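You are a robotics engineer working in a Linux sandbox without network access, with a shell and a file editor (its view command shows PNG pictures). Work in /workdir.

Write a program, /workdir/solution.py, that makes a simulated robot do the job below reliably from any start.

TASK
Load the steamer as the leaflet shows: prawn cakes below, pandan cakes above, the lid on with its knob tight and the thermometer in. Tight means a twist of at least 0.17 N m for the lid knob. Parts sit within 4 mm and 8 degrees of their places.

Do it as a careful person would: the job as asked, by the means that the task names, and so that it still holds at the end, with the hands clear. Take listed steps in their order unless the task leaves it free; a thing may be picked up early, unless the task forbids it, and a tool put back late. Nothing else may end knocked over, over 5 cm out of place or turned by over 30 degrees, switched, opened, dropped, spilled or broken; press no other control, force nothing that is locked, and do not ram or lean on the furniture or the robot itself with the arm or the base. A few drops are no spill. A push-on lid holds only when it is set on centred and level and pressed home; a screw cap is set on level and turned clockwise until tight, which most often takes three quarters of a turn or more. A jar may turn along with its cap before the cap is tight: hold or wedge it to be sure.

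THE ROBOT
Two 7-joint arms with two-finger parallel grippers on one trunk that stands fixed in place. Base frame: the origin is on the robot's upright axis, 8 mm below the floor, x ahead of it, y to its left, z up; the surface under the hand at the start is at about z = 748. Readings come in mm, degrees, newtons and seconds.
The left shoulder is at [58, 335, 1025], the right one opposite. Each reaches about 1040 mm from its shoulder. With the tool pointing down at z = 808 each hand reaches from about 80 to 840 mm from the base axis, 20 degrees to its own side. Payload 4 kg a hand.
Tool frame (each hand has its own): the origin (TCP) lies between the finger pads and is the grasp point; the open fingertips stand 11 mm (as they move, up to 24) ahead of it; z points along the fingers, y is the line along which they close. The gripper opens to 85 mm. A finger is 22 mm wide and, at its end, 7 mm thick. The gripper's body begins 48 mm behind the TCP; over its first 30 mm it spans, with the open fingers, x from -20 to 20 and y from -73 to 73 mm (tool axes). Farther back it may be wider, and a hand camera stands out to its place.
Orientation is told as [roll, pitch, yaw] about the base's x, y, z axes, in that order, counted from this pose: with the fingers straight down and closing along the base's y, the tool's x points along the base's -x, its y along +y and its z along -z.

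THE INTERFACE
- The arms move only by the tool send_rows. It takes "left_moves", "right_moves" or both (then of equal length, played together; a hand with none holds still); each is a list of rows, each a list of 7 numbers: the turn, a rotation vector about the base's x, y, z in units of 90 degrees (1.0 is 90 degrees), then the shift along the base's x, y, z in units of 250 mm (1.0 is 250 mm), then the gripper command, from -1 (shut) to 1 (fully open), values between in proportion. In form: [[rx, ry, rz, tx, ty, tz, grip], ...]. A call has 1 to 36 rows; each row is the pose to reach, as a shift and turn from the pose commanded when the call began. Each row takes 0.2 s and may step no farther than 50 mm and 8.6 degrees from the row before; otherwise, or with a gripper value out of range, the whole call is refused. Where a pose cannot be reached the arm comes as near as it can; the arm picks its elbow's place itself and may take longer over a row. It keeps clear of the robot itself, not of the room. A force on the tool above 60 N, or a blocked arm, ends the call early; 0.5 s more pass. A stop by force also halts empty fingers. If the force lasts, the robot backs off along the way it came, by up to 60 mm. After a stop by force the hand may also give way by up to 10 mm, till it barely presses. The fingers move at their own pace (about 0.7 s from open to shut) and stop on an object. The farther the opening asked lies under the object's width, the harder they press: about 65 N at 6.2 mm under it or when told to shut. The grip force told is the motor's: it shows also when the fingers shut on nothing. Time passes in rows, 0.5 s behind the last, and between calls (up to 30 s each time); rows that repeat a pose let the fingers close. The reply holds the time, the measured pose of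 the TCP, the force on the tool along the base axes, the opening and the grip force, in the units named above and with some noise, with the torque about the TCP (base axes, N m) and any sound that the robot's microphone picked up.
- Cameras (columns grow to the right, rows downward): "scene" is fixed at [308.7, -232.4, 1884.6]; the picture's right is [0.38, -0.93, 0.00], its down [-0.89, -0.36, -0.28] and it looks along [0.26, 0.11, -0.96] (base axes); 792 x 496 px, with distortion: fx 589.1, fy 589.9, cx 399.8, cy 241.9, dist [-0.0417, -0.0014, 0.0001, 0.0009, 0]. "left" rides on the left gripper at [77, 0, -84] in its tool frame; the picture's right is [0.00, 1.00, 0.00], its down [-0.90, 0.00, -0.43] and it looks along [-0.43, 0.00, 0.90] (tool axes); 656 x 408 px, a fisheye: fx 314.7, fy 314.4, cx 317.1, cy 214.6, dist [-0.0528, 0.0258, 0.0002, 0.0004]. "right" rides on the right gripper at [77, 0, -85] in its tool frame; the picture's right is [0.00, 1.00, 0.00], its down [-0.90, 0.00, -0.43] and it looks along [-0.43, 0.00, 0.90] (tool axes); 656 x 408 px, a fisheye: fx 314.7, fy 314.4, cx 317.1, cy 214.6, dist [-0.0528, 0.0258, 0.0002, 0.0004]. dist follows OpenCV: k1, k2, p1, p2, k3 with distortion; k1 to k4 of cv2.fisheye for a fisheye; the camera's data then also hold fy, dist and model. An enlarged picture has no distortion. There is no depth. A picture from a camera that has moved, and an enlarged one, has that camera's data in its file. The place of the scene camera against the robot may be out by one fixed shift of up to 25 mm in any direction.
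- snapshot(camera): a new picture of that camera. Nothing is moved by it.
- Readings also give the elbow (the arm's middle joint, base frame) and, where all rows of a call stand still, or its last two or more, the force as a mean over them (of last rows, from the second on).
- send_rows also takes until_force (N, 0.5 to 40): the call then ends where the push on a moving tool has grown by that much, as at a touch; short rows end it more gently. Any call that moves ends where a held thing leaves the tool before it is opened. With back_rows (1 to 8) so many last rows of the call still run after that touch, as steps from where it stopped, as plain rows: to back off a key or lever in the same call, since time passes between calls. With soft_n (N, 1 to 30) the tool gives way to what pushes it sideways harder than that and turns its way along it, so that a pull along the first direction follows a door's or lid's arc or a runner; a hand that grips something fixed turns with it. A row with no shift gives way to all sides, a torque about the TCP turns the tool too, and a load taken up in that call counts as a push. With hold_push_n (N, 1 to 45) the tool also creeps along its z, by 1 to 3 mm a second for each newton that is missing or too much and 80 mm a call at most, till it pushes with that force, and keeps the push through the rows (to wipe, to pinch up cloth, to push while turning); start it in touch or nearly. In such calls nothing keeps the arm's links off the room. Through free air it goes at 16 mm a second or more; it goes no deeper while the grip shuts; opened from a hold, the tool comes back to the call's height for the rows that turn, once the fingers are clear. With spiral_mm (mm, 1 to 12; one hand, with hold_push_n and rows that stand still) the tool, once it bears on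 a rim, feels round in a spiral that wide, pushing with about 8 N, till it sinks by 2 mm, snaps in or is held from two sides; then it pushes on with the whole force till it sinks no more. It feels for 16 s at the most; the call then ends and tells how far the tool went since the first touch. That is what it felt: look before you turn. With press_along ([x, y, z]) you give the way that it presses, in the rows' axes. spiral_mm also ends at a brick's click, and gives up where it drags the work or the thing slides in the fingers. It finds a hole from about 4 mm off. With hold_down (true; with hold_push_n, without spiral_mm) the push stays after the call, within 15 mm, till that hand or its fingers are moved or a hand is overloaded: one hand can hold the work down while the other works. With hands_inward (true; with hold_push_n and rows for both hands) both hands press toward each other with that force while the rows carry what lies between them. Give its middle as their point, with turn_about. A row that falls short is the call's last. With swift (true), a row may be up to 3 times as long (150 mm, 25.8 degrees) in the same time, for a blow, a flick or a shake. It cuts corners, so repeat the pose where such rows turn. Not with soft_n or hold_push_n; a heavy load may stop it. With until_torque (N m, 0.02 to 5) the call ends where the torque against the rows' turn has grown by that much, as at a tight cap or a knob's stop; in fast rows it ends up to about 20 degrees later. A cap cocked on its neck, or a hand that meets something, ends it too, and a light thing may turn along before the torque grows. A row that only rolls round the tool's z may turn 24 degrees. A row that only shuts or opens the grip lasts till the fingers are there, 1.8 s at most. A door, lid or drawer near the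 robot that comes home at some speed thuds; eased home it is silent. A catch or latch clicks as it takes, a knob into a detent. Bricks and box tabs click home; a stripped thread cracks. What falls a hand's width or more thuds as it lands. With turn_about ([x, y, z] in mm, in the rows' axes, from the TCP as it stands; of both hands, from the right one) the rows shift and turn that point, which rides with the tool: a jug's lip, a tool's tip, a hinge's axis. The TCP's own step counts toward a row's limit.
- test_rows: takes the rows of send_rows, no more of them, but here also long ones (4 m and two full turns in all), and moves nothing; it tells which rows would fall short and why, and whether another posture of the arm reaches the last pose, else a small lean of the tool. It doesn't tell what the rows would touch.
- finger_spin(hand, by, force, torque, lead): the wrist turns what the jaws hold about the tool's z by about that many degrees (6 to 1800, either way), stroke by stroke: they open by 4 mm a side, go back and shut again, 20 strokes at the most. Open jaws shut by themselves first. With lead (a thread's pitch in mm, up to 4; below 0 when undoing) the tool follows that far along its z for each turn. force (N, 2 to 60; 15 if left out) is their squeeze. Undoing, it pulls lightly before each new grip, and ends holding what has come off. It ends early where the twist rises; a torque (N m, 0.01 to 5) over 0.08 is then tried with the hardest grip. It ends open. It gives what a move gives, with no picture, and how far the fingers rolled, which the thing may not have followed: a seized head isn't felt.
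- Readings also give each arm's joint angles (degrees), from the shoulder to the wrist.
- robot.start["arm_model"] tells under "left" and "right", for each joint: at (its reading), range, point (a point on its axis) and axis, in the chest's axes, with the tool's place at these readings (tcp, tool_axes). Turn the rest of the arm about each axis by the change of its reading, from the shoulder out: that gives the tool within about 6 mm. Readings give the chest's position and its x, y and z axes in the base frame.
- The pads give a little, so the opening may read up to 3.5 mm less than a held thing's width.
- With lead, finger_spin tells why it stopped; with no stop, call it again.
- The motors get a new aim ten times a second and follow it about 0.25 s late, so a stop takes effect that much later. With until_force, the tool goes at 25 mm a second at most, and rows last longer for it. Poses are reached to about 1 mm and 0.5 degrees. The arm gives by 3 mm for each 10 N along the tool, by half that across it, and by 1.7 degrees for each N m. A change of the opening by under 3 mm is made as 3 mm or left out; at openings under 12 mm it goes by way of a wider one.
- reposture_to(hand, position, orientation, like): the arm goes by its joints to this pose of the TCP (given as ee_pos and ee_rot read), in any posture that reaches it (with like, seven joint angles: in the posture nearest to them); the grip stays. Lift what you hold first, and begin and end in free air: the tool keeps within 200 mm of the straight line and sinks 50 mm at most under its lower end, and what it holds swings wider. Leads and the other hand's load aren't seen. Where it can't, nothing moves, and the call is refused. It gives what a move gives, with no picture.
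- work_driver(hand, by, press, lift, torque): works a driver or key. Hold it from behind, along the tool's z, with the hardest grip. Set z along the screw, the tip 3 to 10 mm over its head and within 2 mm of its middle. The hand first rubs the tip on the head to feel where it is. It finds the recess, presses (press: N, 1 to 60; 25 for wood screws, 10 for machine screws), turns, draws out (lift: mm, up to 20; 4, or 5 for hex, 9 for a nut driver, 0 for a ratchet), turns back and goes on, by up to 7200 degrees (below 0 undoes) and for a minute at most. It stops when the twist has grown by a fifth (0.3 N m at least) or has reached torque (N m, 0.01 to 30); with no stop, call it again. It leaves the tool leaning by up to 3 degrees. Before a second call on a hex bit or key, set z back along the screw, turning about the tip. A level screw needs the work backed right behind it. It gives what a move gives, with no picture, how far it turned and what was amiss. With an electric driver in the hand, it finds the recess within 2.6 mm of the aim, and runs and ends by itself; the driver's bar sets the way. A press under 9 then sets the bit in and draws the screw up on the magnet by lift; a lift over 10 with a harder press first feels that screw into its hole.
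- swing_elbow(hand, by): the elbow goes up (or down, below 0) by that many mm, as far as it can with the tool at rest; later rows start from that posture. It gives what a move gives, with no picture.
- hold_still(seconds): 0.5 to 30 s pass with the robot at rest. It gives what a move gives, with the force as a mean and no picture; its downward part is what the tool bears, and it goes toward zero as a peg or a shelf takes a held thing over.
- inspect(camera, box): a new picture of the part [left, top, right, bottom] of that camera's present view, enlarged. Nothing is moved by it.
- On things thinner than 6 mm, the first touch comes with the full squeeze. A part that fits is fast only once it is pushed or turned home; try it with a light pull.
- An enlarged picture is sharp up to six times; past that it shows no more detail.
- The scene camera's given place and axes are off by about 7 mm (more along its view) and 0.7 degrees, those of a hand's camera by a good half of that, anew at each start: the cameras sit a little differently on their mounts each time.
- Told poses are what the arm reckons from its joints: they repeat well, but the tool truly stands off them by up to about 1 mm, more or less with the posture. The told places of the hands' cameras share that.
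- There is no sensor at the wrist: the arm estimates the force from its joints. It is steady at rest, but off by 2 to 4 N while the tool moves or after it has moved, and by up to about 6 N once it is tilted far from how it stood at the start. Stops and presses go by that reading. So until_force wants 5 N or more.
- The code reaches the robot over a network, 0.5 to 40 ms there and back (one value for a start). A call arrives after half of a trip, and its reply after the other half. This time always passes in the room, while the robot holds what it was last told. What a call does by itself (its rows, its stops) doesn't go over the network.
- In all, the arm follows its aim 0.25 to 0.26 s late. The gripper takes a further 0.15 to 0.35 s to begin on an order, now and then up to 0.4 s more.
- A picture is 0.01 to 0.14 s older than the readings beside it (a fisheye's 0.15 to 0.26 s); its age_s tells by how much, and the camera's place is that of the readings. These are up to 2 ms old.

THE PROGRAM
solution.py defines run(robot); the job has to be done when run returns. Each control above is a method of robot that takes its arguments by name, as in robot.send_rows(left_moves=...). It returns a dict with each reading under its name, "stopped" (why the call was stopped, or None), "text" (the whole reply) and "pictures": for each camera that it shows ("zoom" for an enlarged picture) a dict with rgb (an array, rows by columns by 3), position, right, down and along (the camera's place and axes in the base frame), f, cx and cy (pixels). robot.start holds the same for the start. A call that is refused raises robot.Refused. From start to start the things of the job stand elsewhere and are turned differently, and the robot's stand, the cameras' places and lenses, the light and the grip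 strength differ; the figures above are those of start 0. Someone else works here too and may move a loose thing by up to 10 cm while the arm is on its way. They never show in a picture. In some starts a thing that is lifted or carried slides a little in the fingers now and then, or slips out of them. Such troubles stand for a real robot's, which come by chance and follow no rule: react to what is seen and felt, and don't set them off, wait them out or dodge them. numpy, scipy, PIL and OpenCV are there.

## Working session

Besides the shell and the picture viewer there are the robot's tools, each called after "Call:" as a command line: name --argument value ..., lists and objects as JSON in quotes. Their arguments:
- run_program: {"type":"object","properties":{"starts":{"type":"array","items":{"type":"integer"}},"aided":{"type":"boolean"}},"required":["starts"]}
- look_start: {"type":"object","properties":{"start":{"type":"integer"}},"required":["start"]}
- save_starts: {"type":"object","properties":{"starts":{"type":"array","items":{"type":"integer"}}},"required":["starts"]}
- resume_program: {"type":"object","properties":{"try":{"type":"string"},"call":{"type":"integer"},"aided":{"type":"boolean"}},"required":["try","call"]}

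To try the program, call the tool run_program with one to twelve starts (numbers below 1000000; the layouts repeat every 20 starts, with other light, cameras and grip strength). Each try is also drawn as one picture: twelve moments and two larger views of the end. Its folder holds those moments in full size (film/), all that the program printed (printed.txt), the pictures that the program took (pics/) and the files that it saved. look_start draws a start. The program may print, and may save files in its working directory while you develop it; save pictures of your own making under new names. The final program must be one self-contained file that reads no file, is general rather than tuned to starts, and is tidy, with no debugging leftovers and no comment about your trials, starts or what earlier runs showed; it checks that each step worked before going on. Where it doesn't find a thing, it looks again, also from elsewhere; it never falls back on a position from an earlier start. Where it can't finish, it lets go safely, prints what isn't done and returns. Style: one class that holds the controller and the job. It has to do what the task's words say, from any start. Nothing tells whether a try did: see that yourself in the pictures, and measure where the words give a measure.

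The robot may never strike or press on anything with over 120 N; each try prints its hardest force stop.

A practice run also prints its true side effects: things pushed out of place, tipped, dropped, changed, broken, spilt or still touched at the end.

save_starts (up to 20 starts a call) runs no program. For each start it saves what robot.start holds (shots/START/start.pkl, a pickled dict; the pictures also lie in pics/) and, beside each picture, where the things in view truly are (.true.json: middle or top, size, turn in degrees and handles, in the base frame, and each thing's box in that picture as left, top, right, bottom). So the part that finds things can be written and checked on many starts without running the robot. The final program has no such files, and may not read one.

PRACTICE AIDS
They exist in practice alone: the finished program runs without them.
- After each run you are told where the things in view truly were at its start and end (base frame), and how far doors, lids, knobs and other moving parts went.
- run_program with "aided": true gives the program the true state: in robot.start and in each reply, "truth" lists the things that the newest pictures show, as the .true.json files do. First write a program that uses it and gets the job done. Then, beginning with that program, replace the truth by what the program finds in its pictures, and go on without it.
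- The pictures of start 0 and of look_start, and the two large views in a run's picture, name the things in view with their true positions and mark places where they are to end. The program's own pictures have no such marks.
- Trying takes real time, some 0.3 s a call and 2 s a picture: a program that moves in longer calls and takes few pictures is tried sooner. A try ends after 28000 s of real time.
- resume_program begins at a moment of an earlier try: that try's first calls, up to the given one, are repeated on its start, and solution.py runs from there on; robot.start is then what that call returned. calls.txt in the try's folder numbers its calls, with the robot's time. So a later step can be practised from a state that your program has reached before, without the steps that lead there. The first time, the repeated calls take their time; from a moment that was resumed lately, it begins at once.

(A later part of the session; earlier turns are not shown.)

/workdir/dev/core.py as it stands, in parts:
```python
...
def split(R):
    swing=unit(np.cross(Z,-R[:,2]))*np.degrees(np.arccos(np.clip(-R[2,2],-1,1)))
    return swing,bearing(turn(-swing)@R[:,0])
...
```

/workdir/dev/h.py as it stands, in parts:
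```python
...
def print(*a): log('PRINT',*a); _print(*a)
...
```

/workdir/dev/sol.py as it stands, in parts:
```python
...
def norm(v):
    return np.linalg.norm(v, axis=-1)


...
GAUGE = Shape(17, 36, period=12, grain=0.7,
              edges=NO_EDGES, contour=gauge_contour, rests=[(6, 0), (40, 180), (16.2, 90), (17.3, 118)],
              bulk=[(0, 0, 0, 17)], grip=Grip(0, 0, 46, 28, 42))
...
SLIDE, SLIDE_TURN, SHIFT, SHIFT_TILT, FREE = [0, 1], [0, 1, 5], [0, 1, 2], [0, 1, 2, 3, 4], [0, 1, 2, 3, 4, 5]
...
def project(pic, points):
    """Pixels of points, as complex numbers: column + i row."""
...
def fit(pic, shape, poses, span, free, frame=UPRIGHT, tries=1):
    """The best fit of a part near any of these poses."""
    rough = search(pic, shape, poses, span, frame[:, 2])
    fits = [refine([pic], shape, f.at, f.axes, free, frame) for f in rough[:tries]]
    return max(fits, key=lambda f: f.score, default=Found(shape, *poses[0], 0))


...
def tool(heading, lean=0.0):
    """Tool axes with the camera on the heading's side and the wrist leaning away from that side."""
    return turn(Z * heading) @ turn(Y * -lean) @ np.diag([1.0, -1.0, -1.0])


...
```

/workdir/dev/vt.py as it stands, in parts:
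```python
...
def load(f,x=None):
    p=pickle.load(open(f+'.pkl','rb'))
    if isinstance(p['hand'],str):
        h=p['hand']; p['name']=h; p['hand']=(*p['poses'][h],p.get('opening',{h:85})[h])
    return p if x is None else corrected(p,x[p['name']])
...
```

View /workdir/runs/077_start532/film.png

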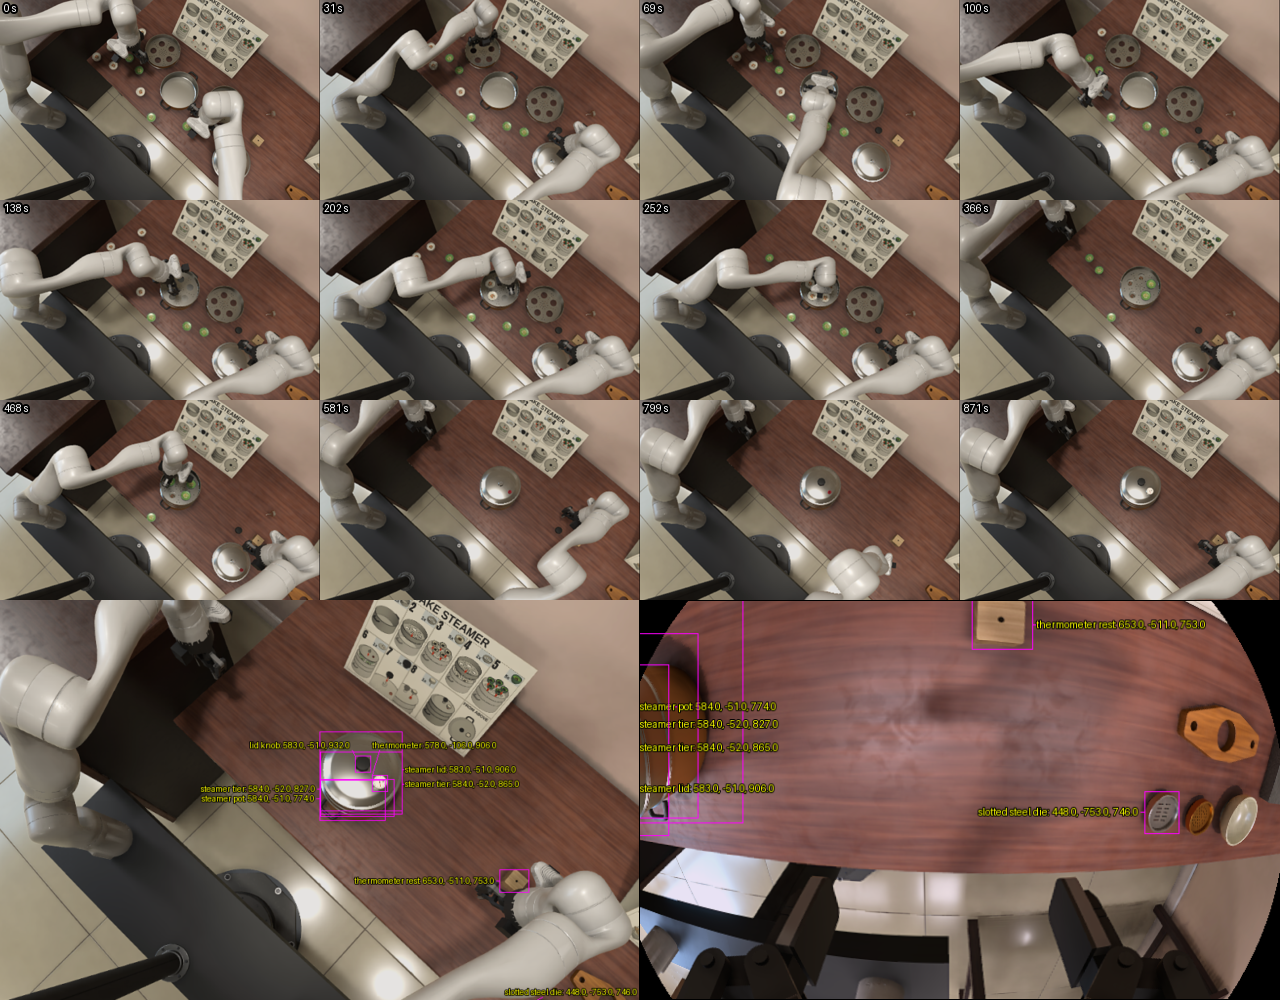

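```bash
cd /workdir; ls runs/077_start532 runs/077_start532/film; ls runs/077_start532/pics | wc -l; ls runs/077_start532/pics | tail -30; tail -5 runs/077_start532/calls.txt
```

```text
runs/077_start532:
calls.txt
film
film.png
pics
printed.txt
solution.py

runs/077_start532/film:
00_0s.png
01_31s.png
02_69s.png
03_100s.png
04_138s.png
05_202s.png
06_252s.png
07_366s.png
08_468s.png
09_581s.png
10_799s.png
11_871s.png
256
445_zoom.json
445_zoom.png
446_zoom.json
446_zoom.png
447_zoom.json
447_zoom.png
448_zoom.json
448_zoom.png
450_zoom.json
450_zoom.png
452_zoom.json
452_zoom.png
453_right.json
453_right.png
455_zoom.json
455_zoom.png
467_zoom.json
467_zoom.png
469_zoom.json
469_zoom.png
471_zoom.json
471_zoom.png
472_right.json
472_right.png
474_zoom.json
474_zoom.png
481_zoom.json
481_zoom.png
489_zoom.json
489_zoom.png
437 859.4 s send_rows
438 860.9 s reposture_to
439 866.0 s send_rows
440 866.0 s inspect
441 870.8 s send_rows
```

```bash
cd /workdir/dev; cat > tiers.py <<'EOF'
import sys,glob,json,numpy as np,cv2
tiles=[]
for D in sorted(glob.glob('/workdir/runs/'+sys.argv[1]+'*')):
    P=[]
    for j in sorted(glob.glob(D+'/pics/*_zoom.json')):
        c=json.load(open(j)); c=c.get('camera',c) if 'position' not in c else c
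        if c['cx']/c['f']>0.42 and c['along'][2]<-0.93: P.append((j,np.array(c['position'])+260*np.array(c['along'])))
    lid=[p for j,p in P if p[2]>885][-1]
    for dz in (79,41):
        L=[j for j,p in P if np.linalg.norm(p[:2]-lid[:2])<30 and abs(lid[2]-p[2]-dz)<15]
        im=cv2.imread(L[-1][:-4]+'png') if L else np.zeros((100,100,3),np.uint8)
        h,w=im.shape[:2]; s=int(min(h,w)*0.39); im=cv2.resize(im[h//2-s:h//2+s,w//2-s:w//2+s],(200,200),interpolation=cv2.INTER_AREA)
        cv2.putText(im,D[-3:],(2,14),0,0.5,(0,255,255),1); tiles.append(im)
while len(tiles)%6: tiles.append(0*tiles[0])
cv2.imwrite('/workdir/dev/pics/a.png',np.vstack([np.hstack(tiles[i:i+6]) for i in range(0,len(tiles),6)]))
EOF
python3 tiers.py 077
```

```text
(no output)
```

View /workdir/dev/pics/a.png

```text
The path /workdir/dev/pics/a.png does not exist. Please provide a valid path.
```

```bash
cd /workdir/dev; sed -i 's#/workdir/dev/pics/a.png#/workdir/pics/a.png#' tiers.py; ls -d /workdir/pics; python3 tiers.py 077; ls -l /workdir/pics/a.png
```

```text
/workdir/pics
-rw-r--r-- 1 agent agent 1702955 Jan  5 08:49 /workdir/pics/a.png
```

View /workdir/pics/a.png

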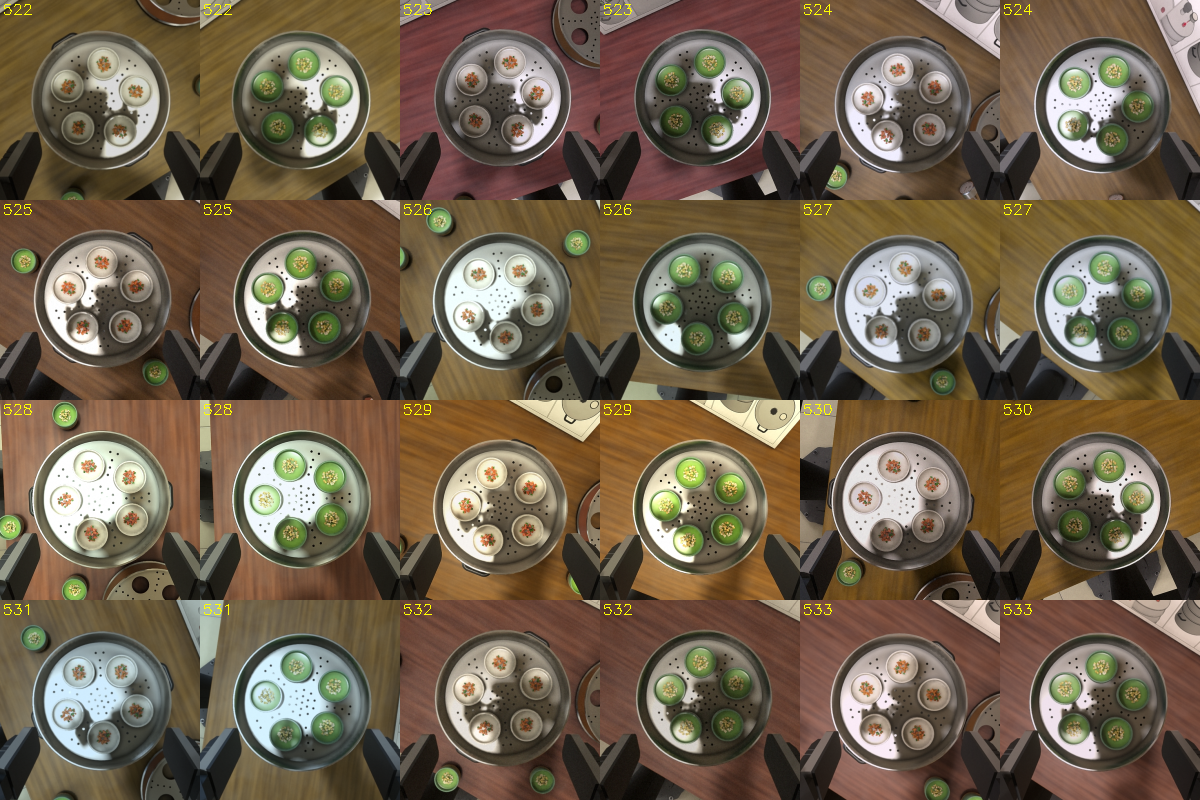

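Call:
run_program --starts '[534,535,536,537,538,539,540,541,546,547,548,551]'

```text
start 534: the program ran to its end; ended at 803 s after 418 calls; force stops 0; side effects: none; picture: runs/078_start534/film.png
truly, at the start (base frame, mm): steamer pot middle [575.0, 102.0, 769.0], turned -84.0 degrees; steamer tier middle [619.0, 325.0, 754.0], turned 92.0 degrees; prawn rice cake middle [368.0, 564.0, 744.0], turned 77.0 degrees; prawn rice cake middle [373.0, 384.0, 744.0], turned -93.0 degrees; prawn rice cake middle [587.0, 483.0, 744.0], turned 110.0 degrees; prawn rice cake middle [455.0, 404.0, 744.0], turned -68.0 degrees; prawn rice cake middle [474.0, 524.0, 744.0], turned -81.0 degrees; steamer tier middle [645.0, -107.0, 754.0], turned -85.0 degrees; pandan rice cake middle [448.0, 257.0, 744.0], turned -81.0 degrees; pandan rice cake middle [358.0, 175.0, 744.0], turned 127.0 degrees; pandan rice cake middle [471.0, 332.0, 744.0], turned -85.0 degrees; pandan rice cake middle [453.0, -81.0, 744.0], turned -87.0 degrees; pandan rice cake middle [421.0, -175.0, 744.0], turned -4.0 degrees; steamer lid middle [506.0, -341.0, 757.0], turned 12.0 degrees; thermometer middle [484.0, -186.0, 747.0], turned 62.0 degrees; lid knob middle [801.0, -309.0, 743.0], turned 111.0 degrees
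truly, at the end (base frame, mm): steamer pot middle [575.0, 102.0, 769.0], turned -84.0 degrees; steamer tier middle [576.0, 102.0, 822.0], turned 61.0 degrees; prawn rice cake middle [615.0, 139.0, 819.0], turned -30.0 degrees; steamer tier middle [577.0, 102.0, 860.0], turned -84.0 degrees; pandan rice cake middle [556.0, 150.0, 857.0], turned 176.0 degrees; pandan rice cake middle [616.0, 137.0, 857.0], turned 121.0 degrees; pandan rice cake middle [623.0, 75.0, 857.0], turned -128.0 degrees; pandan rice cake middle [566.0, 50.0, 857.0], turned -61.0 degrees; pandan rice cake middle [525.0, 97.0, 857.0], turned -22.0 degrees; steamer lid middle [577.0, 102.0, 901.0], turned -85.0 degrees; thermometer middle [581.0, 47.0, 901.0], turned 74.0 degrees; lid knob middle [577.0, 102.0, 927.0], turned 146.0 degrees; thermometer rest middle [687.0, -327.0, 748.0], turned -85.0 degrees; slotted steel die middle [513.0, -592.0, 741.0], turned -85.0 degrees; brass die middle [515.0, -682.0, 741.0], turned -85.0 degrees
Setback: the prawn cake 10 slipped out of the left hand
Setback: the upper tier slipped out of the right hand
The steamer is loaded.

start 535: the program ran to its end; ended at 799 s after 418 calls; force stops 0; side effects: none; picture: runs/078_start535/film.png
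truly, at the start (base frame, mm): steamer pot middle [573.0, -40.0, 772.0], turned -85.0 degrees; steamer tier middle [665.0, 233.0, 757.0], turned -88.0 degrees; prawn rice cake middle [432.0, 111.0, 747.0], turned -170.0 degrees; prawn rice cake middle [397.0, 307.0, 747.0], turned 26.0 degrees; prawn rice cake middle [430.0, 388.0, 747.0], turned 154.0 degrees; prawn rice cake middle [664.0, 420.0, 747.0], turned -28.0 degrees; prawn rice cake middle [584.0, 384.0, 747.0], turned -108.0 degrees; steamer tier middle [673.0, -256.0, 757.0], turned -88.0 degrees; pandan rice cake middle [518.0, 209.0, 747.0], turned -68.0 degrees; pandan rice cake middle [508.0, 287.0, 747.0], turned -102.0 degrees; pandan rice cake middle [509.0, 124.0, 747.0], turned -169.0 degrees; pandan rice cake middle [519.0, -192.0, 747.0], turned -76.0 degrees; pandan rice cake middle [444.0, -230.0, 747.0], turned -29.0 degrees; steamer lid middle [547.0, -467.0, 760.0], turned -92.0 degrees; thermometer middle [888.0, -402.0, 750.0], turned -153.0 degrees; lid knob middle [773.0, -409.0, 746.0], turned -102.0 degrees
truly, at the end (base frame, mm): steamer pot middle [573.0, -40.0, 772.0], turned -85.0 degrees; steamer tier middle [573.0, -40.0, 825.0], turned -85.0 degrees; prawn rice cake middle [519.0, -44.0, 822.0], turned -153.0 degrees; steamer tier middle [575.0, -40.0, 863.0], turned -86.0 degrees; pandan rice cake middle [555.0, 10.0, 860.0], turned -123.0 degrees; pandan rice cake middle [522.0, -44.0, 860.0], turned -97.0 degrees; pandan rice cake middle [620.0, -66.0, 860.0], turned -177.0 degrees; pandan rice cake middle [563.0, -91.0, 860.0], turned 48.0 degrees; pandan rice cake middle [615.0, -5.0, 860.0], turned 0.0 degrees; steamer lid middle [575.0, -39.0, 904.0], turned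 -87.0 degrees; thermometer middle [578.0, -95.0, 904.0], turned 32.0 degrees; lid knob middle [575.0, -39.0, 930.0], turned -79.0 degrees; thermometer rest middle [694.0, -470.0, 756.0], turned -88.0 degrees; slotted steel die middle [509.0, -728.0, 744.0], turned -88.0 degrees; brass die middle [507.0, -818.0, 744.0], turned -88.0 degrees
The steamer is loaded.

start 536: the program ran to its end; ended at 847 s after 435 calls; force stops 0; side effects: none; picture: runs/078_start536/film.png
truly, at the start (base frame, mm): steamer pot middle [596.0, 47.0, 770.0], turned -82.0 degrees; steamer tier middle [658.0, 269.0, 755.0], turned -87.0 degrees; prawn rice cake middle [420.0, 224.0, 745.0], turned 91.0 degrees; prawn rice cake middle [398.0, 418.0, 745.0], turned -49.0 degrees; prawn rice cake middle [489.0, 360.0, 745.0], turned 115.0 degrees; prawn rice cake middle [568.0, 479.0, 745.0], turned 0.0 degrees; prawn rice cake middle [780.0, 442.0, 745.0], turned -63.0 degrees; steamer tier middle [696.0, -186.0, 755.0], turned -85.0 degrees; pandan rice cake middle [488.0, 447.0, 745.0], turned -102.0 degrees; pandan rice cake middle [405.0, 115.0, 745.0], turned 139.0 degrees; pandan rice cake middle [496.0, 226.0, 745.0], turned 83.0 degrees; pandan rice cake middle [527.0, -115.0, 745.0], turned 134.0 degrees; pandan rice cake middle [488.0, -217.0, 745.0], turned 46.0 degrees; steamer lid middle [530.0, -445.0, 758.0], turned -79.0 degrees; thermometer middle [844.0, -361.0, 742.0], turned 176.0 degrees; lid knob middle [764.0, -483.0, 743.0], turned 66.0 degrees
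truly, at the end (base frame, mm): steamer pot middle [596.0, 47.0, 770.0], turned -82.0 degrees; steamer tier middle [595.0, 47.0, 823.0], turned -82.0 degrees; prawn rice cake middle [643.0, 21.0, 820.0], turned 74.0 degrees; steamer tier middle [596.0, 47.0, 861.0], turned -81.0 degrees; pandan rice cake middle [643.0, 22.0, 858.0], turned -154.0 degrees; pandan rice cake middle [587.0, -4.0, 858.0], turned 39.0 degrees; pandan rice cake middle [573.0, 94.0, 858.0], turned -4.0 degrees; pandan rice cake middle [634.0, 85.0, 858.0], turned 149.0 degrees; pandan rice cake middle [543.0, 40.0, 858.0], turned 42.0 degrees; steamer lid middle [595.0, 48.0, 902.0], turned -83.0 degrees; thermometer middle [601.0, -7.0, 902.0], turned 39.0 degrees; lid knob middle [595.0, 48.0, 927.0], turned 100.0 degrees; thermometer rest middle [706.0, -397.0, 749.0], turned -87.0 degrees; slotted steel die middle [526.0, -658.0, 742.0], turned -87.0 degrees
Setback: the pandan cake 5 slipped out of the right hand
The steamer is loaded.

start 537: the program ran to its end; ended at 777 s after 413 calls; force stops 0; side effects: none; picture: runs/078_start537/film.png
truly, at the start (base frame, mm): steamer pot middle [563.0, -46.0, 774.0], turned -86.0 degrees; steamer tier middle [581.0, 193.0, 759.0], turned -86.0 degrees; prawn rice cake middle [367.0, 431.0, 749.0], turned -75.0 degrees; prawn rice cake middle [507.0, 418.0, 749.0], turned 66.0 degrees; prawn rice cake middle [613.0, 439.0, 749.0], turned 23.0 degrees; prawn rice cake middle [735.0, 374.0, 749.0], turned 105.0 degrees; prawn rice cake middle [529.0, 339.0, 749.0], turned -96.0 degrees; steamer tier middle [659.0, -269.0, 759.0], turned -87.0 degrees; pandan rice cake middle [425.0, 197.0, 749.0], turned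 -79.0 degrees; pandan rice cake middle [405.0, 99.0, 749.0], turned 63.0 degrees; pandan rice cake middle [429.0, 280.0, 749.0], turned 147.0 degrees; pandan rice cake middle [435.0, -199.0, 749.0], turned 33.0 degrees; pandan rice cake middle [516.0, -305.0, 749.0], turned -94.0 degrees; steamer lid middle [490.0, -453.0, 762.0], turned -85.0 degrees; thermometer middle [675.0, -549.0, 752.0], turned 73.0 degrees; lid knob middle [753.0, -395.0, 748.0], turned 101.0 degrees
truly, at the end (base frame, mm): steamer pot middle [563.0, -46.0, 774.0], turned -86.0 degrees; steamer tier middle [563.0, -45.0, 827.0], turned -84.0 degrees; prawn rice cake middle [541.0, 4.0, 824.0], turned 17.0 degrees; steamer tier middle [564.0, -45.0, 865.0], turned -87.0 degrees; pandan rice cake middle [551.0, -97.0, 862.0], turned -161.0 degrees; pandan rice cake middle [545.0, 4.0, 862.0], turned 55.0 degrees; pandan rice cake middle [511.0, -49.0, 862.0], turned 162.0 degrees; pandan rice cake middle [609.0, -74.0, 862.0], turned -12.0 degrees; pandan rice cake middle [605.0, -12.0, 862.0], turned -90.0 degrees; steamer lid middle [562.0, -46.0, 906.0], turned -89.0 degrees; thermometer middle [564.0, -102.0, 906.0], turned 82.0 degrees; lid knob middle [562.0, -46.0, 932.0], turned 120.0 degrees; thermometer rest middle [677.0, -477.0, 758.0], turned 93.0 degrees; slotted steel die middle [497.0, -738.0, 746.0], turned -87.0 degrees; brass die middle [498.0, -828.0, 746.0], turned -87.0 degrees
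The steamer is loaded.

start 538: the program ran to its end; ended at 974 s after 484 calls; force stops 0; side effects: none; picture: runs/078_start538/film.png
truly, at the start (base frame, mm): steamer pot middle [456.0, -115.0, 783.0], turned -95.0 degrees; steamer tier middle [541.0, 96.0, 768.0], turned -94.0 degrees; prawn rice cake middle [350.0, 253.0, 758.0], turned 25.0 degrees; prawn rice cake middle [366.0, 79.0, 758.0], turned 178.0 degrees; prawn rice cake middle [459.0, 279.0, 758.0], turned -149.0 degrees; prawn rice cake middle [281.0, -94.0, 758.0], turned -83.0 degrees; prawn rice cake middle [362.0, 340.0, 758.0], turned 115.0 degrees; steamer tier middle [532.0, -363.0, 768.0], turned -91.0 degrees; pandan rice cake middle [698.0, 199.0, 758.0], turned -100.0 degrees; pandan rice cake middle [384.0, 164.0, 758.0], turned -35.0 degrees; pandan rice cake middle [288.0, 143.0, 758.0], turned 34.0 degrees; pandan rice cake middle [276.0, -174.0, 758.0], turned 77.0 degrees; pandan rice cake middle [294.0, -271.0, 758.0], turned -59.0 degrees; steamer lid middle [355.0, -462.0, 771.0], turned -91.0 degrees; thermometer middle [466.0, -644.0, 756.0], turned -67.0 degrees; lid knob middle [647.0, -515.0, 757.0], turned -149.0 degrees
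truly, at the end (base frame, mm): steamer pot middle [456.0, -115.0, 783.0], turned -95.0 degrees; steamer tier middle [457.0, -116.0, 836.0], turned -96.0 degrees; prawn rice cake middle [496.0, -151.0, 833.0], turned -5.0 degrees; steamer tier middle [457.0, -114.0, 874.0], turned -24.0 degrees; pandan rice cake middle [437.0, -163.0, 871.0], turned 159.0 degrees; pandan rice cake middle [405.0, -109.0, 871.0], turned 7.0 degrees; pandan rice cake middle [497.0, -149.0, 871.0], turned -7.0 degrees; pandan rice cake middle [446.0, -62.0, 871.0], turned 84.0 degrees; pandan rice cake middle [503.0, -87.0, 871.0], turned -17.0 degrees; steamer lid middle [456.0, -113.0, 915.0], turned -98.0 degrees; thermometer middle [448.0, -169.0, 915.0], turned 27.0 degrees; lid knob middle [456.0, -113.0, 941.0], turned -115.0 degrees; thermometer rest middle [520.0, -553.0, 762.0], turned -93.0 degrees; slotted steel die middle [312.0, -792.0, 755.0], turned -93.0 degrees; wooden cradle middle [432.0, -898.0, 753.0], turned -93.0 degrees
The steamer is loaded.

start 539: the program ran to its end; ended at 816 s after 421 calls; force stops 0; side effects: none; picture: runs/078_start539/film.png
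truly, at the start (base frame, mm): steamer pot middle [528.0, -111.0, 775.0], turned -90.0 degrees; steamer tier middle [668.0, 105.0, 760.0], turned -89.0 degrees; prawn rice cake middle [425.0, 300.0, 750.0], turned -96.0 degrees; prawn rice cake middle [410.0, 178.0, 750.0], turned 77.0 degrees; prawn rice cake middle [500.0, 335.0, 750.0], turned 5.0 degrees; prawn rice cake middle [679.0, 323.0, 750.0], turned 166.0 degrees; prawn rice cake middle [518.0, 247.0, 750.0], turned -62.0 degrees; steamer tier middle [634.0, -334.0, 760.0], turned -93.0 degrees; pandan rice cake middle [431.0, 377.0, 750.0], turned -5.0 degrees; pandan rice cake middle [484.0, 41.0, 750.0], turned 109.0 degrees; pandan rice cake middle [485.0, 153.0, 750.0], turned -99.0 degrees; pandan rice cake middle [495.0, -278.0, 750.0], turned -169.0 degrees; pandan rice cake middle [397.0, -342.0, 750.0], turned 81.0 degrees; steamer lid middle [484.0, -491.0, 763.0], turned -95.0 degrees; thermometer middle [623.0, -678.0, 753.0], turned -107.0 degrees; lid knob middle [716.0, -503.0, 749.0], turned 128.0 degrees
truly, at the end (base frame, mm): steamer pot middle [528.0, -111.0, 775.0], turned -90.0 degrees; steamer tier middle [527.0, -110.0, 828.0], turned -90.0 degrees; prawn rice cake middle [569.0, -79.0, 825.0], turned -23.0 degrees; steamer tier middle [529.0, -111.0, 866.0], turned -90.0 degrees; pandan rice cake middle [573.0, -81.0, 863.0], turned -29.0 degrees; pandan rice cake middle [572.0, -143.0, 863.0], turned 97.0 degrees; pandan rice cake middle [514.0, -60.0, 863.0], turned -172.0 degrees; pandan rice cake middle [513.0, -162.0, 863.0], turned -50.0 degrees; pandan rice cake middle [476.0, -111.0, 863.0], turned 80.0 degrees; steamer lid middle [529.0, -111.0, 907.0], turned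 -91.0 degrees; thermometer middle [529.0, -167.0, 907.0], turned 62.0 degrees; lid knob middle [529.0, -111.0, 933.0], turned 140.0 degrees; thermometer rest middle [635.0, -549.0, 754.0], turned -93.0 degrees; slotted steel die middle [428.0, -789.0, 747.0], turned -93.0 degrees; brass die middle [419.0, -879.0, 747.0], turned -93.0 degrees; wooden cradle middle [548.0, -895.0, 745.0], turned -93.0 degrees
The steamer is loaded.

start 540: the program ran to its end; ended at 881 s after 443 calls; force stops 0; side effects: none; picture: runs/078_start540/film.png
truly, at the start (base frame, mm): steamer pot middle [639.0, -21.0, 786.0], turned -94.0 degrees; steamer tier middle [719.0, 184.0, 771.0], turned -94.0 degrees; prawn rice cake middle [496.0, 289.0, 761.0], turned -134.0 degrees; prawn rice cake middle [708.0, 337.0, 761.0], turned -176.0 degrees; prawn rice cake middle [522.0, 420.0, 761.0], turned -156.0 degrees; prawn rice cake middle [577.0, 265.0, 761.0], turned -107.0 degrees; prawn rice cake middle [611.0, 401.0, 761.0], turned 155.0 degrees; steamer tier middle [696.0, -263.0, 771.0], turned -105.0 degrees; pandan rice cake middle [461.0, 48.0, 761.0], turned 47.0 degrees; pandan rice cake middle [538.0, 166.0, 761.0], turned -63.0 degrees; pandan rice cake middle [459.0, 141.0, 761.0], turned 2.0 degrees; pandan rice cake middle [453.0, -232.0, 761.0], turned -107.0 degrees; pandan rice cake middle [535.0, -274.0, 761.0], turned 101.0 degrees; steamer lid middle [522.0, -504.0, 774.0], turned 101.0 degrees; thermometer middle [797.0, -468.0, 769.0], turned -69.0 degrees; lid knob middle [748.0, -431.0, 760.0], turned 15.0 degrees
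truly, at the end (base frame, mm): steamer pot middle [639.0, -21.0, 786.0], turned -94.0 degrees; steamer tier middle [639.0, -20.0, 839.0], turned -94.0 degrees; prawn rice cake middle [586.0, -16.0, 836.0], turned -137.0 degrees; prawn rice cake middle [684.0, 9.0, 836.0], turned 116.0 degrees; steamer tier middle [641.0, -20.0, 877.0], turned -94.0 degrees; pandan rice cake middle [628.0, 32.0, 874.0], turned -114.0 degrees; pandan rice cake middle [588.0, -16.0, 874.0], turned -2.0 degrees; pandan rice cake middle [621.0, -69.0, 874.0], turned -52.0 degrees; pandan rice cake middle [682.0, -54.0, 874.0], turned -132.0 degrees; steamer lid middle [639.0, -19.0, 918.0], turned -94.0 degrees; thermometer middle [635.0, -74.0, 918.0], turned 123.0 degrees; lid knob middle [639.0, -19.0, 944.0], turned 27.0 degrees; thermometer rest middle [682.0, -483.0, 765.0], turned -94.0 degrees; slotted steel die middle [470.0, -719.0, 758.0], turned -94.0 degrees; brass die middle [459.0, -809.0, 758.0], turned -94.0 degrees
Setback: the fingers did not close on the prawn cake 7
The steamer is loaded.

start 541: the program ran to its end; ended at 786 s after 406 calls; force stops 0; side effects: none; picture: runs/078_start541/film.png
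truly, at the start (base frame, mm): steamer pot middle [549.0, -92.0, 773.0], turned -89.0 degrees; steamer tier middle [674.0, 254.0, 758.0], turned 50.0 degrees; prawn rice cake middle [484.0, 353.0, 748.0], turned -116.0 degrees; prawn rice cake middle [392.0, 282.0, 748.0], turned -96.0 degrees; prawn rice cake middle [490.0, 262.0, 748.0], turned 2.0 degrees; prawn rice cake middle [392.0, 137.0, 748.0], turned -18.0 degrees; prawn rice cake middle [437.0, 47.0, 748.0], turned -89.0 degrees; steamer tier middle [625.0, -300.0, 758.0], turned -90.0 degrees; pandan rice cake middle [606.0, 52.0, 748.0], turned 8.0 degrees; pandan rice cake middle [491.0, 129.0, 748.0], turned 152.0 degrees; pandan rice cake middle [399.0, 402.0, 748.0], turned -51.0 degrees; pandan rice cake middle [463.0, -315.0, 748.0], turned 131.0 degrees; pandan rice cake middle [375.0, -288.0, 748.0], turned 145.0 degrees; steamer lid middle [468.0, -559.0, 761.0], turned 179.0 degrees; thermometer middle [634.0, -628.0, 745.0], turned -76.0 degrees; lid knob middle [741.0, -448.0, 747.0], turned -52.0 degrees
truly, at the end (base frame, mm): steamer pot middle [549.0, -92.0, 773.0], turned -89.0 degrees; steamer tier middle [550.0, -92.0, 826.0], turned -17.0 degrees; prawn rice cake middle [535.0, -143.0, 823.0], turned -118.0 degrees; steamer tier middle [551.0, -93.0, 864.0], turned -90.0 degrees; pandan rice cake middle [595.0, -62.0, 861.0], turned -160.0 degrees; pandan rice cake middle [536.0, -42.0, 861.0], turned 104.0 degrees; pandan rice cake middle [535.0, -144.0, 861.0], turned 82.0 degrees; pandan rice cake middle [595.0, -124.0, 861.0], turned 95.0 degrees; pandan rice cake middle [499.0, -93.0, 861.0], turned 133.0 degrees; steamer lid middle [551.0, -93.0, 905.0], turned -91.0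 degrees; thermometer middle [550.0, -149.0, 905.0], turned 111.0 degrees; lid knob middle [551.0, -93.0, 931.0], turned -19.0 degrees; thermometer rest middle [639.0, -514.0, 752.0], turned -90.0 degrees; slotted steel die middle [446.0, -766.0, 745.0], turned -90.0 degrees; brass die middle [441.0, -856.0, 745.0], turned -90.0 degrees; wooden cradle middle [571.0, -865.0, 743.0], turned -90.0 degrees
The steamer is loaded.

start 546: the program ran to its end; ended at 763 s after 419 calls; force stops 0; side effects: none; picture: runs/078_start546/film.png
truly, at the start (base frame, mm): steamer pot middle [515.0, 9.0, 783.0], turned -90.0 degrees; steamer tier middle [621.0, 226.0, 768.0], turned -88.0 degrees; prawn rice cake middle [374.0, 446.0, 758.0], turned -43.0 degrees; prawn rice cake middle [383.0, 305.0, 758.0], turned 136.0 degrees; prawn rice cake middle [464.0, 408.0, 758.0], turned -153.0 degrees; prawn rice cake middle [479.0, 329.0, 758.0], turned -1.0 degrees; prawn rice cake middle [586.0, 381.0, 758.0], turned 133.0 degrees; steamer tier middle [561.0, -233.0, 768.0], turned -90.0 degrees; pandan rice cake middle [570.0, 466.0, 758.0], turned 149.0 degrees; pandan rice cake middle [359.0, 170.0, 758.0], turned -104.0 degrees; pandan rice cake middle [467.0, 198.0, 758.0], turned -17.0 degrees; pandan rice cake middle [692.0, 55.0, 758.0], turned 103.0 degrees; pandan rice cake middle [391.0, -259.0, 758.0], turned 69.0 degrees; steamer lid middle [436.0, -511.0, 771.0], turned -167.0 degrees; thermometer middle [693.0, -437.0, 756.0], turned 30.0 degrees; lid knob middle [392.0, -187.0, 757.0], turned 75.0 degrees
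truly, at the end (base frame, mm): steamer pot middle [515.0, 9.0, 783.0], turned -90.0 degrees; steamer tier middle [515.0, 10.0, 836.0], turned -91.0 degrees; prawn rice cake middle [500.0, 61.0, 833.0], turned 120.0 degrees; steamer tier middle [515.0, 8.0, 874.0], turned -91.0 degrees; pandan rice cake middle [501.0, 59.0, 871.0], turned 137.0 degrees; pandan rice cake middle [463.0, 9.0, 871.0], turned -93.0 degrees; pandan rice cake middle [559.0, -23.0, 871.0], turned -29.0 degrees; pandan rice cake middle [559.0, 39.0, 871.0], turned 78.0 degrees; pandan rice cake middle [499.0, -43.0, 871.0], turned 105.0 degrees; steamer lid middle [515.0, 8.0, 915.0], turned -91.0 degrees; thermometer middle [514.0, -48.0, 915.0], turned 88.0 degrees; lid knob middle [515.0, 8.0, 941.0], turned 87.0 degrees; thermometer rest middle [612.0, -431.0, 762.0], turned -90.0 degrees; slotted steel die middle [416.0, -680.0, 755.0], turned -90.0 degrees; wooden cradle middle [540.0, -781.0, 753.0], turned -90.0 degrees
The steamer is loaded.

start 547: the program ran to its end; ended at 838 s after 437 calls; force stops 0; side effects: none; picture: runs/078_start547/film.png
truly, at the start (base frame, mm): steamer pot middle [551.0, -3.0, 782.0], turned -94.0 degrees; steamer tier middle [703.0, 250.0, 767.0], turned -104.0 degrees; prawn rice cake middle [451.0, 358.0, 757.0], turned -83.0 degrees; prawn rice cake middle [464.0, 465.0, 757.0], turned 136.0 degrees; prawn rice cake middle [548.0, 364.0, 757.0], turned -103.0 degrees; prawn rice cake middle [560.0, 436.0, 757.0], turned -107.0 degrees; prawn rice cake middle [768.0, 409.0, 757.0], turned 23.0 degrees; steamer tier middle [666.0, -235.0, 767.0], turned -96.0 degrees; pandan rice cake middle [440.0, 251.0,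 757.0], turned -170.0 degrees; pandan rice cake middle [486.0, 147.0, 757.0], turned 63.0 degrees; pandan rice cake middle [519.0, 274.0, 757.0], turned 101.0 degrees; pandan rice cake middle [471.0, -148.0, 757.0], turned -152.0 degrees; pandan rice cake middle [495.0, -251.0, 757.0], turned -178.0 degrees; steamer lid middle [473.0, -402.0, 770.0], turned -97.0 degrees; thermometer middle [680.0, -416.0, 765.0], turned 168.0 degrees; lid knob middle [808.0, -356.0, 756.0], turned 64.0 degrees
truly, at the end (base frame, mm): steamer pot middle [551.0, -3.0, 782.0], turned -94.0 degrees; steamer tier middle [550.0, -2.0, 835.0], turned -166.0 degrees; prawn rice cake middle [590.0, -36.0, 832.0], turned 180.0 degrees; steamer tier middle [551.0, -4.0, 873.0], turned -95.0 degrees; pandan rice cake middle [498.0, 0.0, 870.0], turned -163.0 degrees; pandan rice cake middle [591.0, -38.0, 870.0], turned 34.0 degrees; pandan rice cake middle [538.0, 48.0, 870.0], turned 36.0 degrees; pandan rice cake middle [596.0, 24.0, 870.0], turned -134.0 degrees; pandan rice cake middle [531.0, -53.0, 870.0], turned 166.0 degrees; steamer lid middle [550.0, -4.0, 914.0], turned -95.0 degrees; thermometer middle [545.0, -59.0, 914.0], turned 15.0 degrees; lid knob middle [550.0, -4.0, 940.0], turned 106.0 degrees; thermometer rest middle [650.0, -453.0, 761.0], turned -94.0 degrees; slotted steel die middle [440.0, -690.0, 754.0], turned -94.0 degrees; brass die middle [429.0, -779.0, 754.0], turned -94.0 degrees
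Setback: the lid is not where it was
The steamer is loaded.

start 548: the program ran to its end; ended at 893 s after 463 calls; force stops 0; side effects: none; picture: runs/078_start548/film.png
truly, at the start (base frame, mm): steamer pot middle [526.0, -107.0, 778.0], turned -92.0 degrees; steamer tier middle [650.0, 151.0, 763.0], turned -107.0 degrees; prawn rice cake middle [409.0, 288.0, 753.0], turned -92.0 degrees; prawn rice cake middle [389.0, 50.0, 753.0], turned 114.0 degrees; prawn rice cake middle [469.0, 217.0, 753.0], turned -80.0 degrees; prawn rice cake middle [551.0, 364.0, 753.0], turned 41.0 degrees; prawn rice cake middle [385.0, 219.0, 753.0], turned 22.0 degrees; steamer tier middle [605.0, -335.0, 763.0], turned -92.0 degrees; pandan rice cake middle [470.0, 58.0, 753.0], turned -103.0 degrees; pandan rice cake middle [398.0, 360.0, 753.0], turned 63.0 degrees; pandan rice cake middle [485.0, 128.0, 753.0], turned -104.0 degrees; pandan rice cake middle [346.0, -148.0, 753.0], turned 22.0 degrees; pandan rice cake middle [461.0, -279.0, 753.0], turned -27.0 degrees; steamer lid middle [455.0, -579.0, 766.0], turned -103.0 degrees; thermometer middle [627.0, -497.0, 756.0], turned 142.0 degrees; lid knob middle [372.0, -373.0, 752.0], turned -36.0 degrees
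truly, at the end (base frame, mm): steamer pot middle [526.0, -107.0, 778.0], turned -92.0 degrees; steamer tier middle [526.0, -105.0, 831.0], turned -164.0 degrees; prawn rice cake middle [569.0, -138.0, 828.0], turned 100.0 degrees; prawn rice cake middle [509.0, -155.0, 828.0], turned 173.0 degrees; steamer tier middle [526.0, -105.0, 869.0], turned -93.0 degrees; pandan rice cake middle [474.0, -104.0, 866.0], turned -80.0 degrees; pandan rice cake middle [508.0, -156.0, 866.0], turned -166.0 degrees; pandan rice cake middle [513.0, -55.0, 866.0], turned 162.0 degrees; pandan rice cake middle [567.0, -137.0, 866.0], turned -100.0 degrees; pandan rice cake middle [570.0, -75.0, 866.0], turned -4.0 degrees; steamer lid middle [527.0, -105.0, 910.0], turned -93.0 degrees; thermometer middle [524.0, -161.0, 910.0], turned 93.0 degrees; lid knob middle [527.0, -105.0, 936.0], turned 1.0 degrees; thermometer rest middle [602.0, -551.0, 757.0], turned -85.0 degrees; slotted steel die middle [404.0, -793.0, 750.0], turned -92.0 degrees; wooden cradle middle [525.0, -898.0, 748.0], turned -92.0 degrees
Setback: the fingers did not close on the prawn cake 2
The steamer is loaded.

start 551: the program ran to its end; ended at 868 s after 460 calls; force stops 0; side effects: none; picture: runs/078_start551/film.png
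truly, at the start (base frame, mm): steamer pot middle [498.0, 5.0, 780.0], turned -92.0 degrees; steamer tier middle [597.0, 260.0, 765.0], turned -93.0 degrees; prawn rice cake middle [446.0, 255.0, 755.0], turned -145.0 degrees; prawn rice cake middle [676.0, 423.0, 755.0], turned -2.0 degrees; prawn rice cake middle [424.0, 452.0, 755.0], turned -135.0 degrees; prawn rice cake middle [346.0, 196.0, 755.0], turned -95.0 degrees; prawn rice cake middle [328.0, 471.0, 755.0], turned -32.0 degrees; steamer tier middle [591.0, -220.0, 765.0], turned -85.0 degrees; pandan rice cake middle [400.0, 360.0, 755.0], turned 51.0 degrees; pandan rice cake middle [423.0, 166.0, 755.0], turned 124.0 degrees; pandan rice cake middle [542.0, 456.0, 755.0], turned -12.0 degrees; pandan rice cake middle [352.0, -154.0, 755.0], turned -96.0 degrees; pandan rice cake middle [410.0, -282.0, 755.0], turned -165.0 degrees; steamer lid middle [409.0, -453.0, 768.0], turned 10.0 degrees; thermometer middle [771.0, -320.0, 758.0], turned -11.0 degrees; lid knob middle [566.0, -490.0, 753.0], turned -61.0 degrees
truly, at the end (base frame, mm): steamer pot middle [498.0, 5.0, 780.0], turned -92.0 degrees; steamer tier middle [498.0, 5.0, 833.0], turned -91.0 degrees; prawn rice cake middle [483.0, 55.0, 830.0], turned -27.0 degrees; steamer tier middle [498.0, 4.0, 871.0], turned -91.0 degrees; pandan rice cake middle [445.0, 4.0, 868.0], turned 50.0 degrees; pandan rice cake middle [540.0, -29.0, 868.0], turned 100.0 degrees; pandan rice cake middle [482.0, 53.0, 868.0], turned -25.0 degrees; pandan rice cake middle [542.0, 34.0, 868.0], turned -97.0 degrees; pandan rice cake middle [480.0, -47.0, 868.0], turned -107.0 degrees; steamer lid middle [498.0, 4.0, 912.0], turned -94.0 degrees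; thermometer middle [493.0, -51.0, 912.0], turned 74.0 degrees; lid knob middle [498.0, 4.0, 937.0], turned -53.0 degrees; thermometer rest middle [587.0, -425.0, 759.0], turned -90.0 degrees; slotted steel die middle [391.0, -674.0, 752.0], turned -90.0 degrees; wooden cradle middle [516.0, -775.0, 750.0], turned -90.0 degrees; brass die middle [386.0, -764.0, 752.0], turned -90.0 degrees
Setback: the lid is not to be seen on the steamer
Setback: the lid is not to be seen on the steamer
The steamer is loaded.
```

```bash
cd /workdir/dev; python3 tiers.py 078; cat > last.py <<'EOF'
import glob,cv2,numpy as np
def row(fs):
    T=[]
    for f in fs:
        im=cv2.imread(f); h,w=im.shape[:2]; s=min(h,w)//2
        im=cv2.resize(im[h//2-s:h//2+s,w//2-s:w//2+s],(220,220),interpolation=cv2.INTER_AREA); cv2.putText(im,f.split('start')[1][:3]+' '+f.split('/')[-1][:3],(2,14),0,0.5,(0,255,255),1); T.append(im)
    return np.hstack(T)
a=sorted(glob.glob('/workdir/runs/078_start551/pics/*_zoom.png')); b=sorted(glob.glob('/workdir/runs/078_start538/pics/*_zoom.png'))
print(len(a),len(b))
cv2.imwrite('/workdir/pics/b.png',np.vstack([row(a[-6:]),row(b[-18:-12]),row(b[-12:-6]),row(b[-6:])]))
EOF
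python3 last.py
```

```text
77 91
```

View /workdir/pics/a.png

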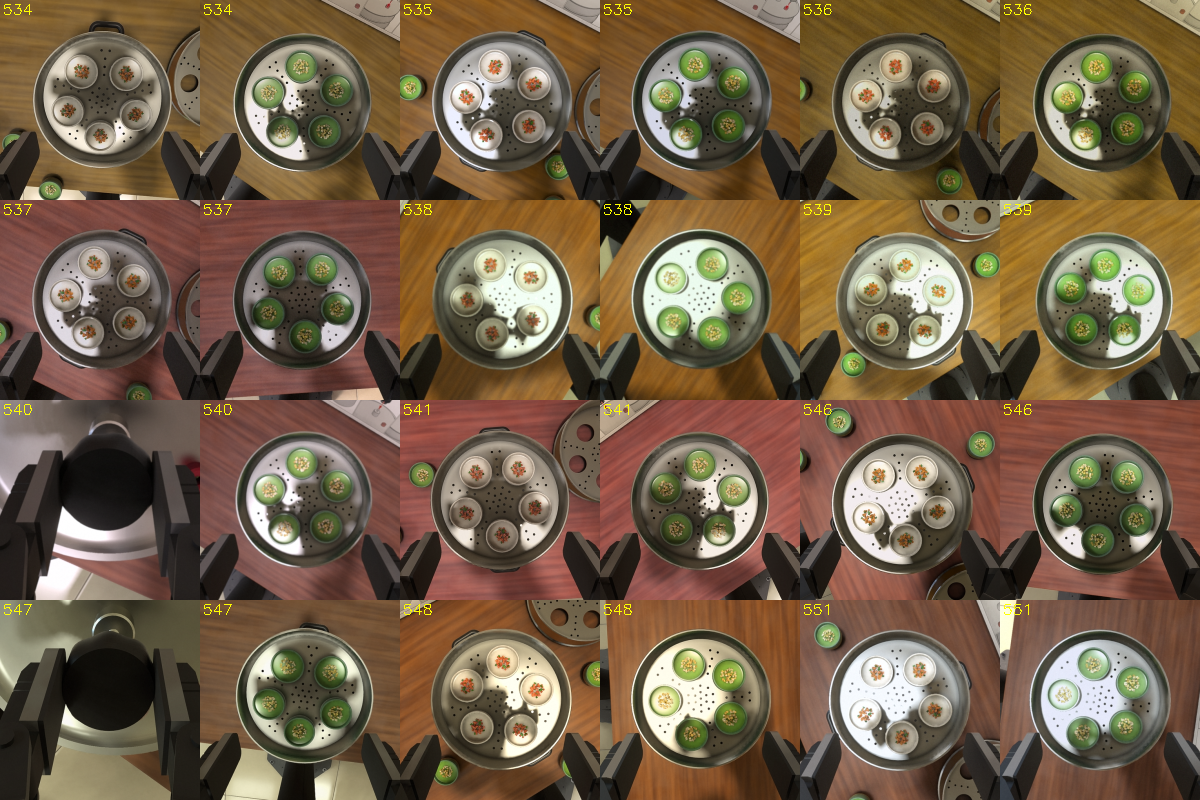

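View /workdir/pics/b.png

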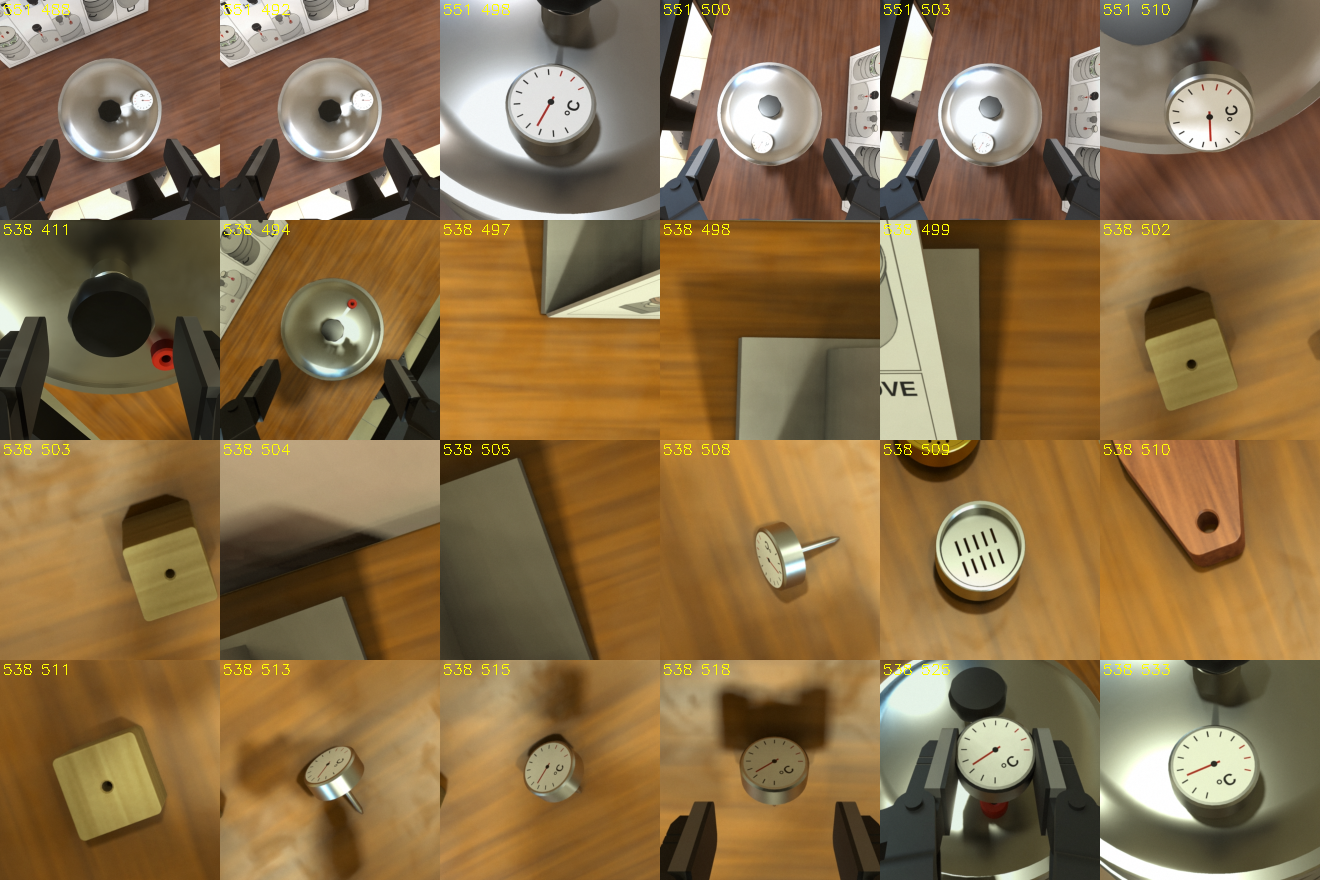

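```bash
cd /workdir/dev; export OMP_NUM_THREADS=1; cat > last.py <<'EOF'
import glob,cv2,json,numpy as np
from sol import *
np.set_printoptions(precision=1,suppress=True)
def load(f):
    c=json.load(open(f[:-3]+'json')); p={k:(np.array(v) if isinstance(v,list) else v) for k,v in c.items()}
    p['rgb']=cv2.imread(f)[...,::-1].copy(); p['hand']=(p['position']+Z*2000,tool(0,180),85); return p
import sol
sol.in_sight=lambda pic,pts:(lambda px:(abs(px.real-pic['rgb'].shape[1]/2)<pic['rgb'].shape[1]/2-4)&(abs(px.imag-pic['rgb'].shape[0]/2)<pic['rgb'].shape[0]/2-4))(project(pic,pts))
a=sorted(glob.glob('/workdir/runs/078_start551/pics/*_zoom.png'))
place=np.array([493,-51,912+15.])
for f in (a[-7],a[-4],a[-1]):
    p=load(f); print(f[-12:],[(tuple((r.at-place).round(1).tolist()),round(float(r.score),2)) for r in (fit(p,GAUGE,[(place+Z*z,tool(0))],8,SHIFT) for z in range(-8,21,4))])
def row(fs,n=10):
    T=[]
    for f in fs:
        im=cv2.imread(f); h,w=im.shape[:2]; s=min(h,w)//2
        im=cv2.resize(im[h//2-s:h//2+s,w//2-s:w//2+s],(140,140),interpolation=cv2.INTER_AREA); cv2.putText(im,f.split('start')[1][:3]+' '+f.split('/')[-1][:3],(2,14),0,0.45,(0,255,255),1); T.append(im)
    while len(T)%n: T.append(0*T[0])
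    return np.vstack([np.hstack(T[i:i+n]) for i in range(0,len(T),n)])
F=[]
for s,pot in ((540,(639,-21,839)),(547,(551,-3,835))):
    L=[f for f in sorted(glob.glob(f'/workdir/runs/078_start{s}/pics/*_zoom.png')) if (c:=json.load(open(f[:-3]+'json'))) and norm(np.array(c['position'])+260*np.array(c['along'])-pot)<15]
    F+=L[-2:]
b=sorted(glob.glob('/workdir/runs/078_start538/pics/*_zoom.png'))
cv2.imwrite('/workdir/pics/b.png',row(F+b[14:-17]))
EOF
python3 last.py
```

```text
486_zoom.png [((1.4, 0.2, -5.8), 0.61), ((2.5, 0.4, -4.0), 0.81), ((2.5, -3.4, 2.8), 0.68), ((2.5, -3.4, 2.8), 0.68), ((2.5, -3.4, 2.8), 0.68), ((3.0, -6.5, 8.4), 0.51), ((3.3, -6.2, 12.5), 0.36), ((4.5, -9.0, 21.7), 0.29)]
498_zoom.png [((2.4, 1.9, -8.3), 0.81), ((2.5, -3.2, 2.6), 0.68), ((2.5, -3.2, 2.6), 0.68), ((2.5, -3.2, 2.7), 0.68), ((2.5, -3.2, 2.7), 0.68), ((3.7, -7.9, 10.4), 0.46), ((2.9, -7.9, 15.7), 0.3), ((3.6, -7.3, 17.4), 0.28)]
510_zoom.png [((0.7, -5.5, -4.6), 0.86), ((0.6, -5.7, -5.1), 0.86), ((1.2, -4.5, -2.4), 0.8), ((3.1, -0.5, 3.8), 0.6), ((3.1, -0.5, 3.8), 0.6), ((5.1, 3.3, 9.7), 0.47), ((7.0, 7.4, 16.0), 0.28), ((4.0, 7.1, 18.1), 0.27)]
```

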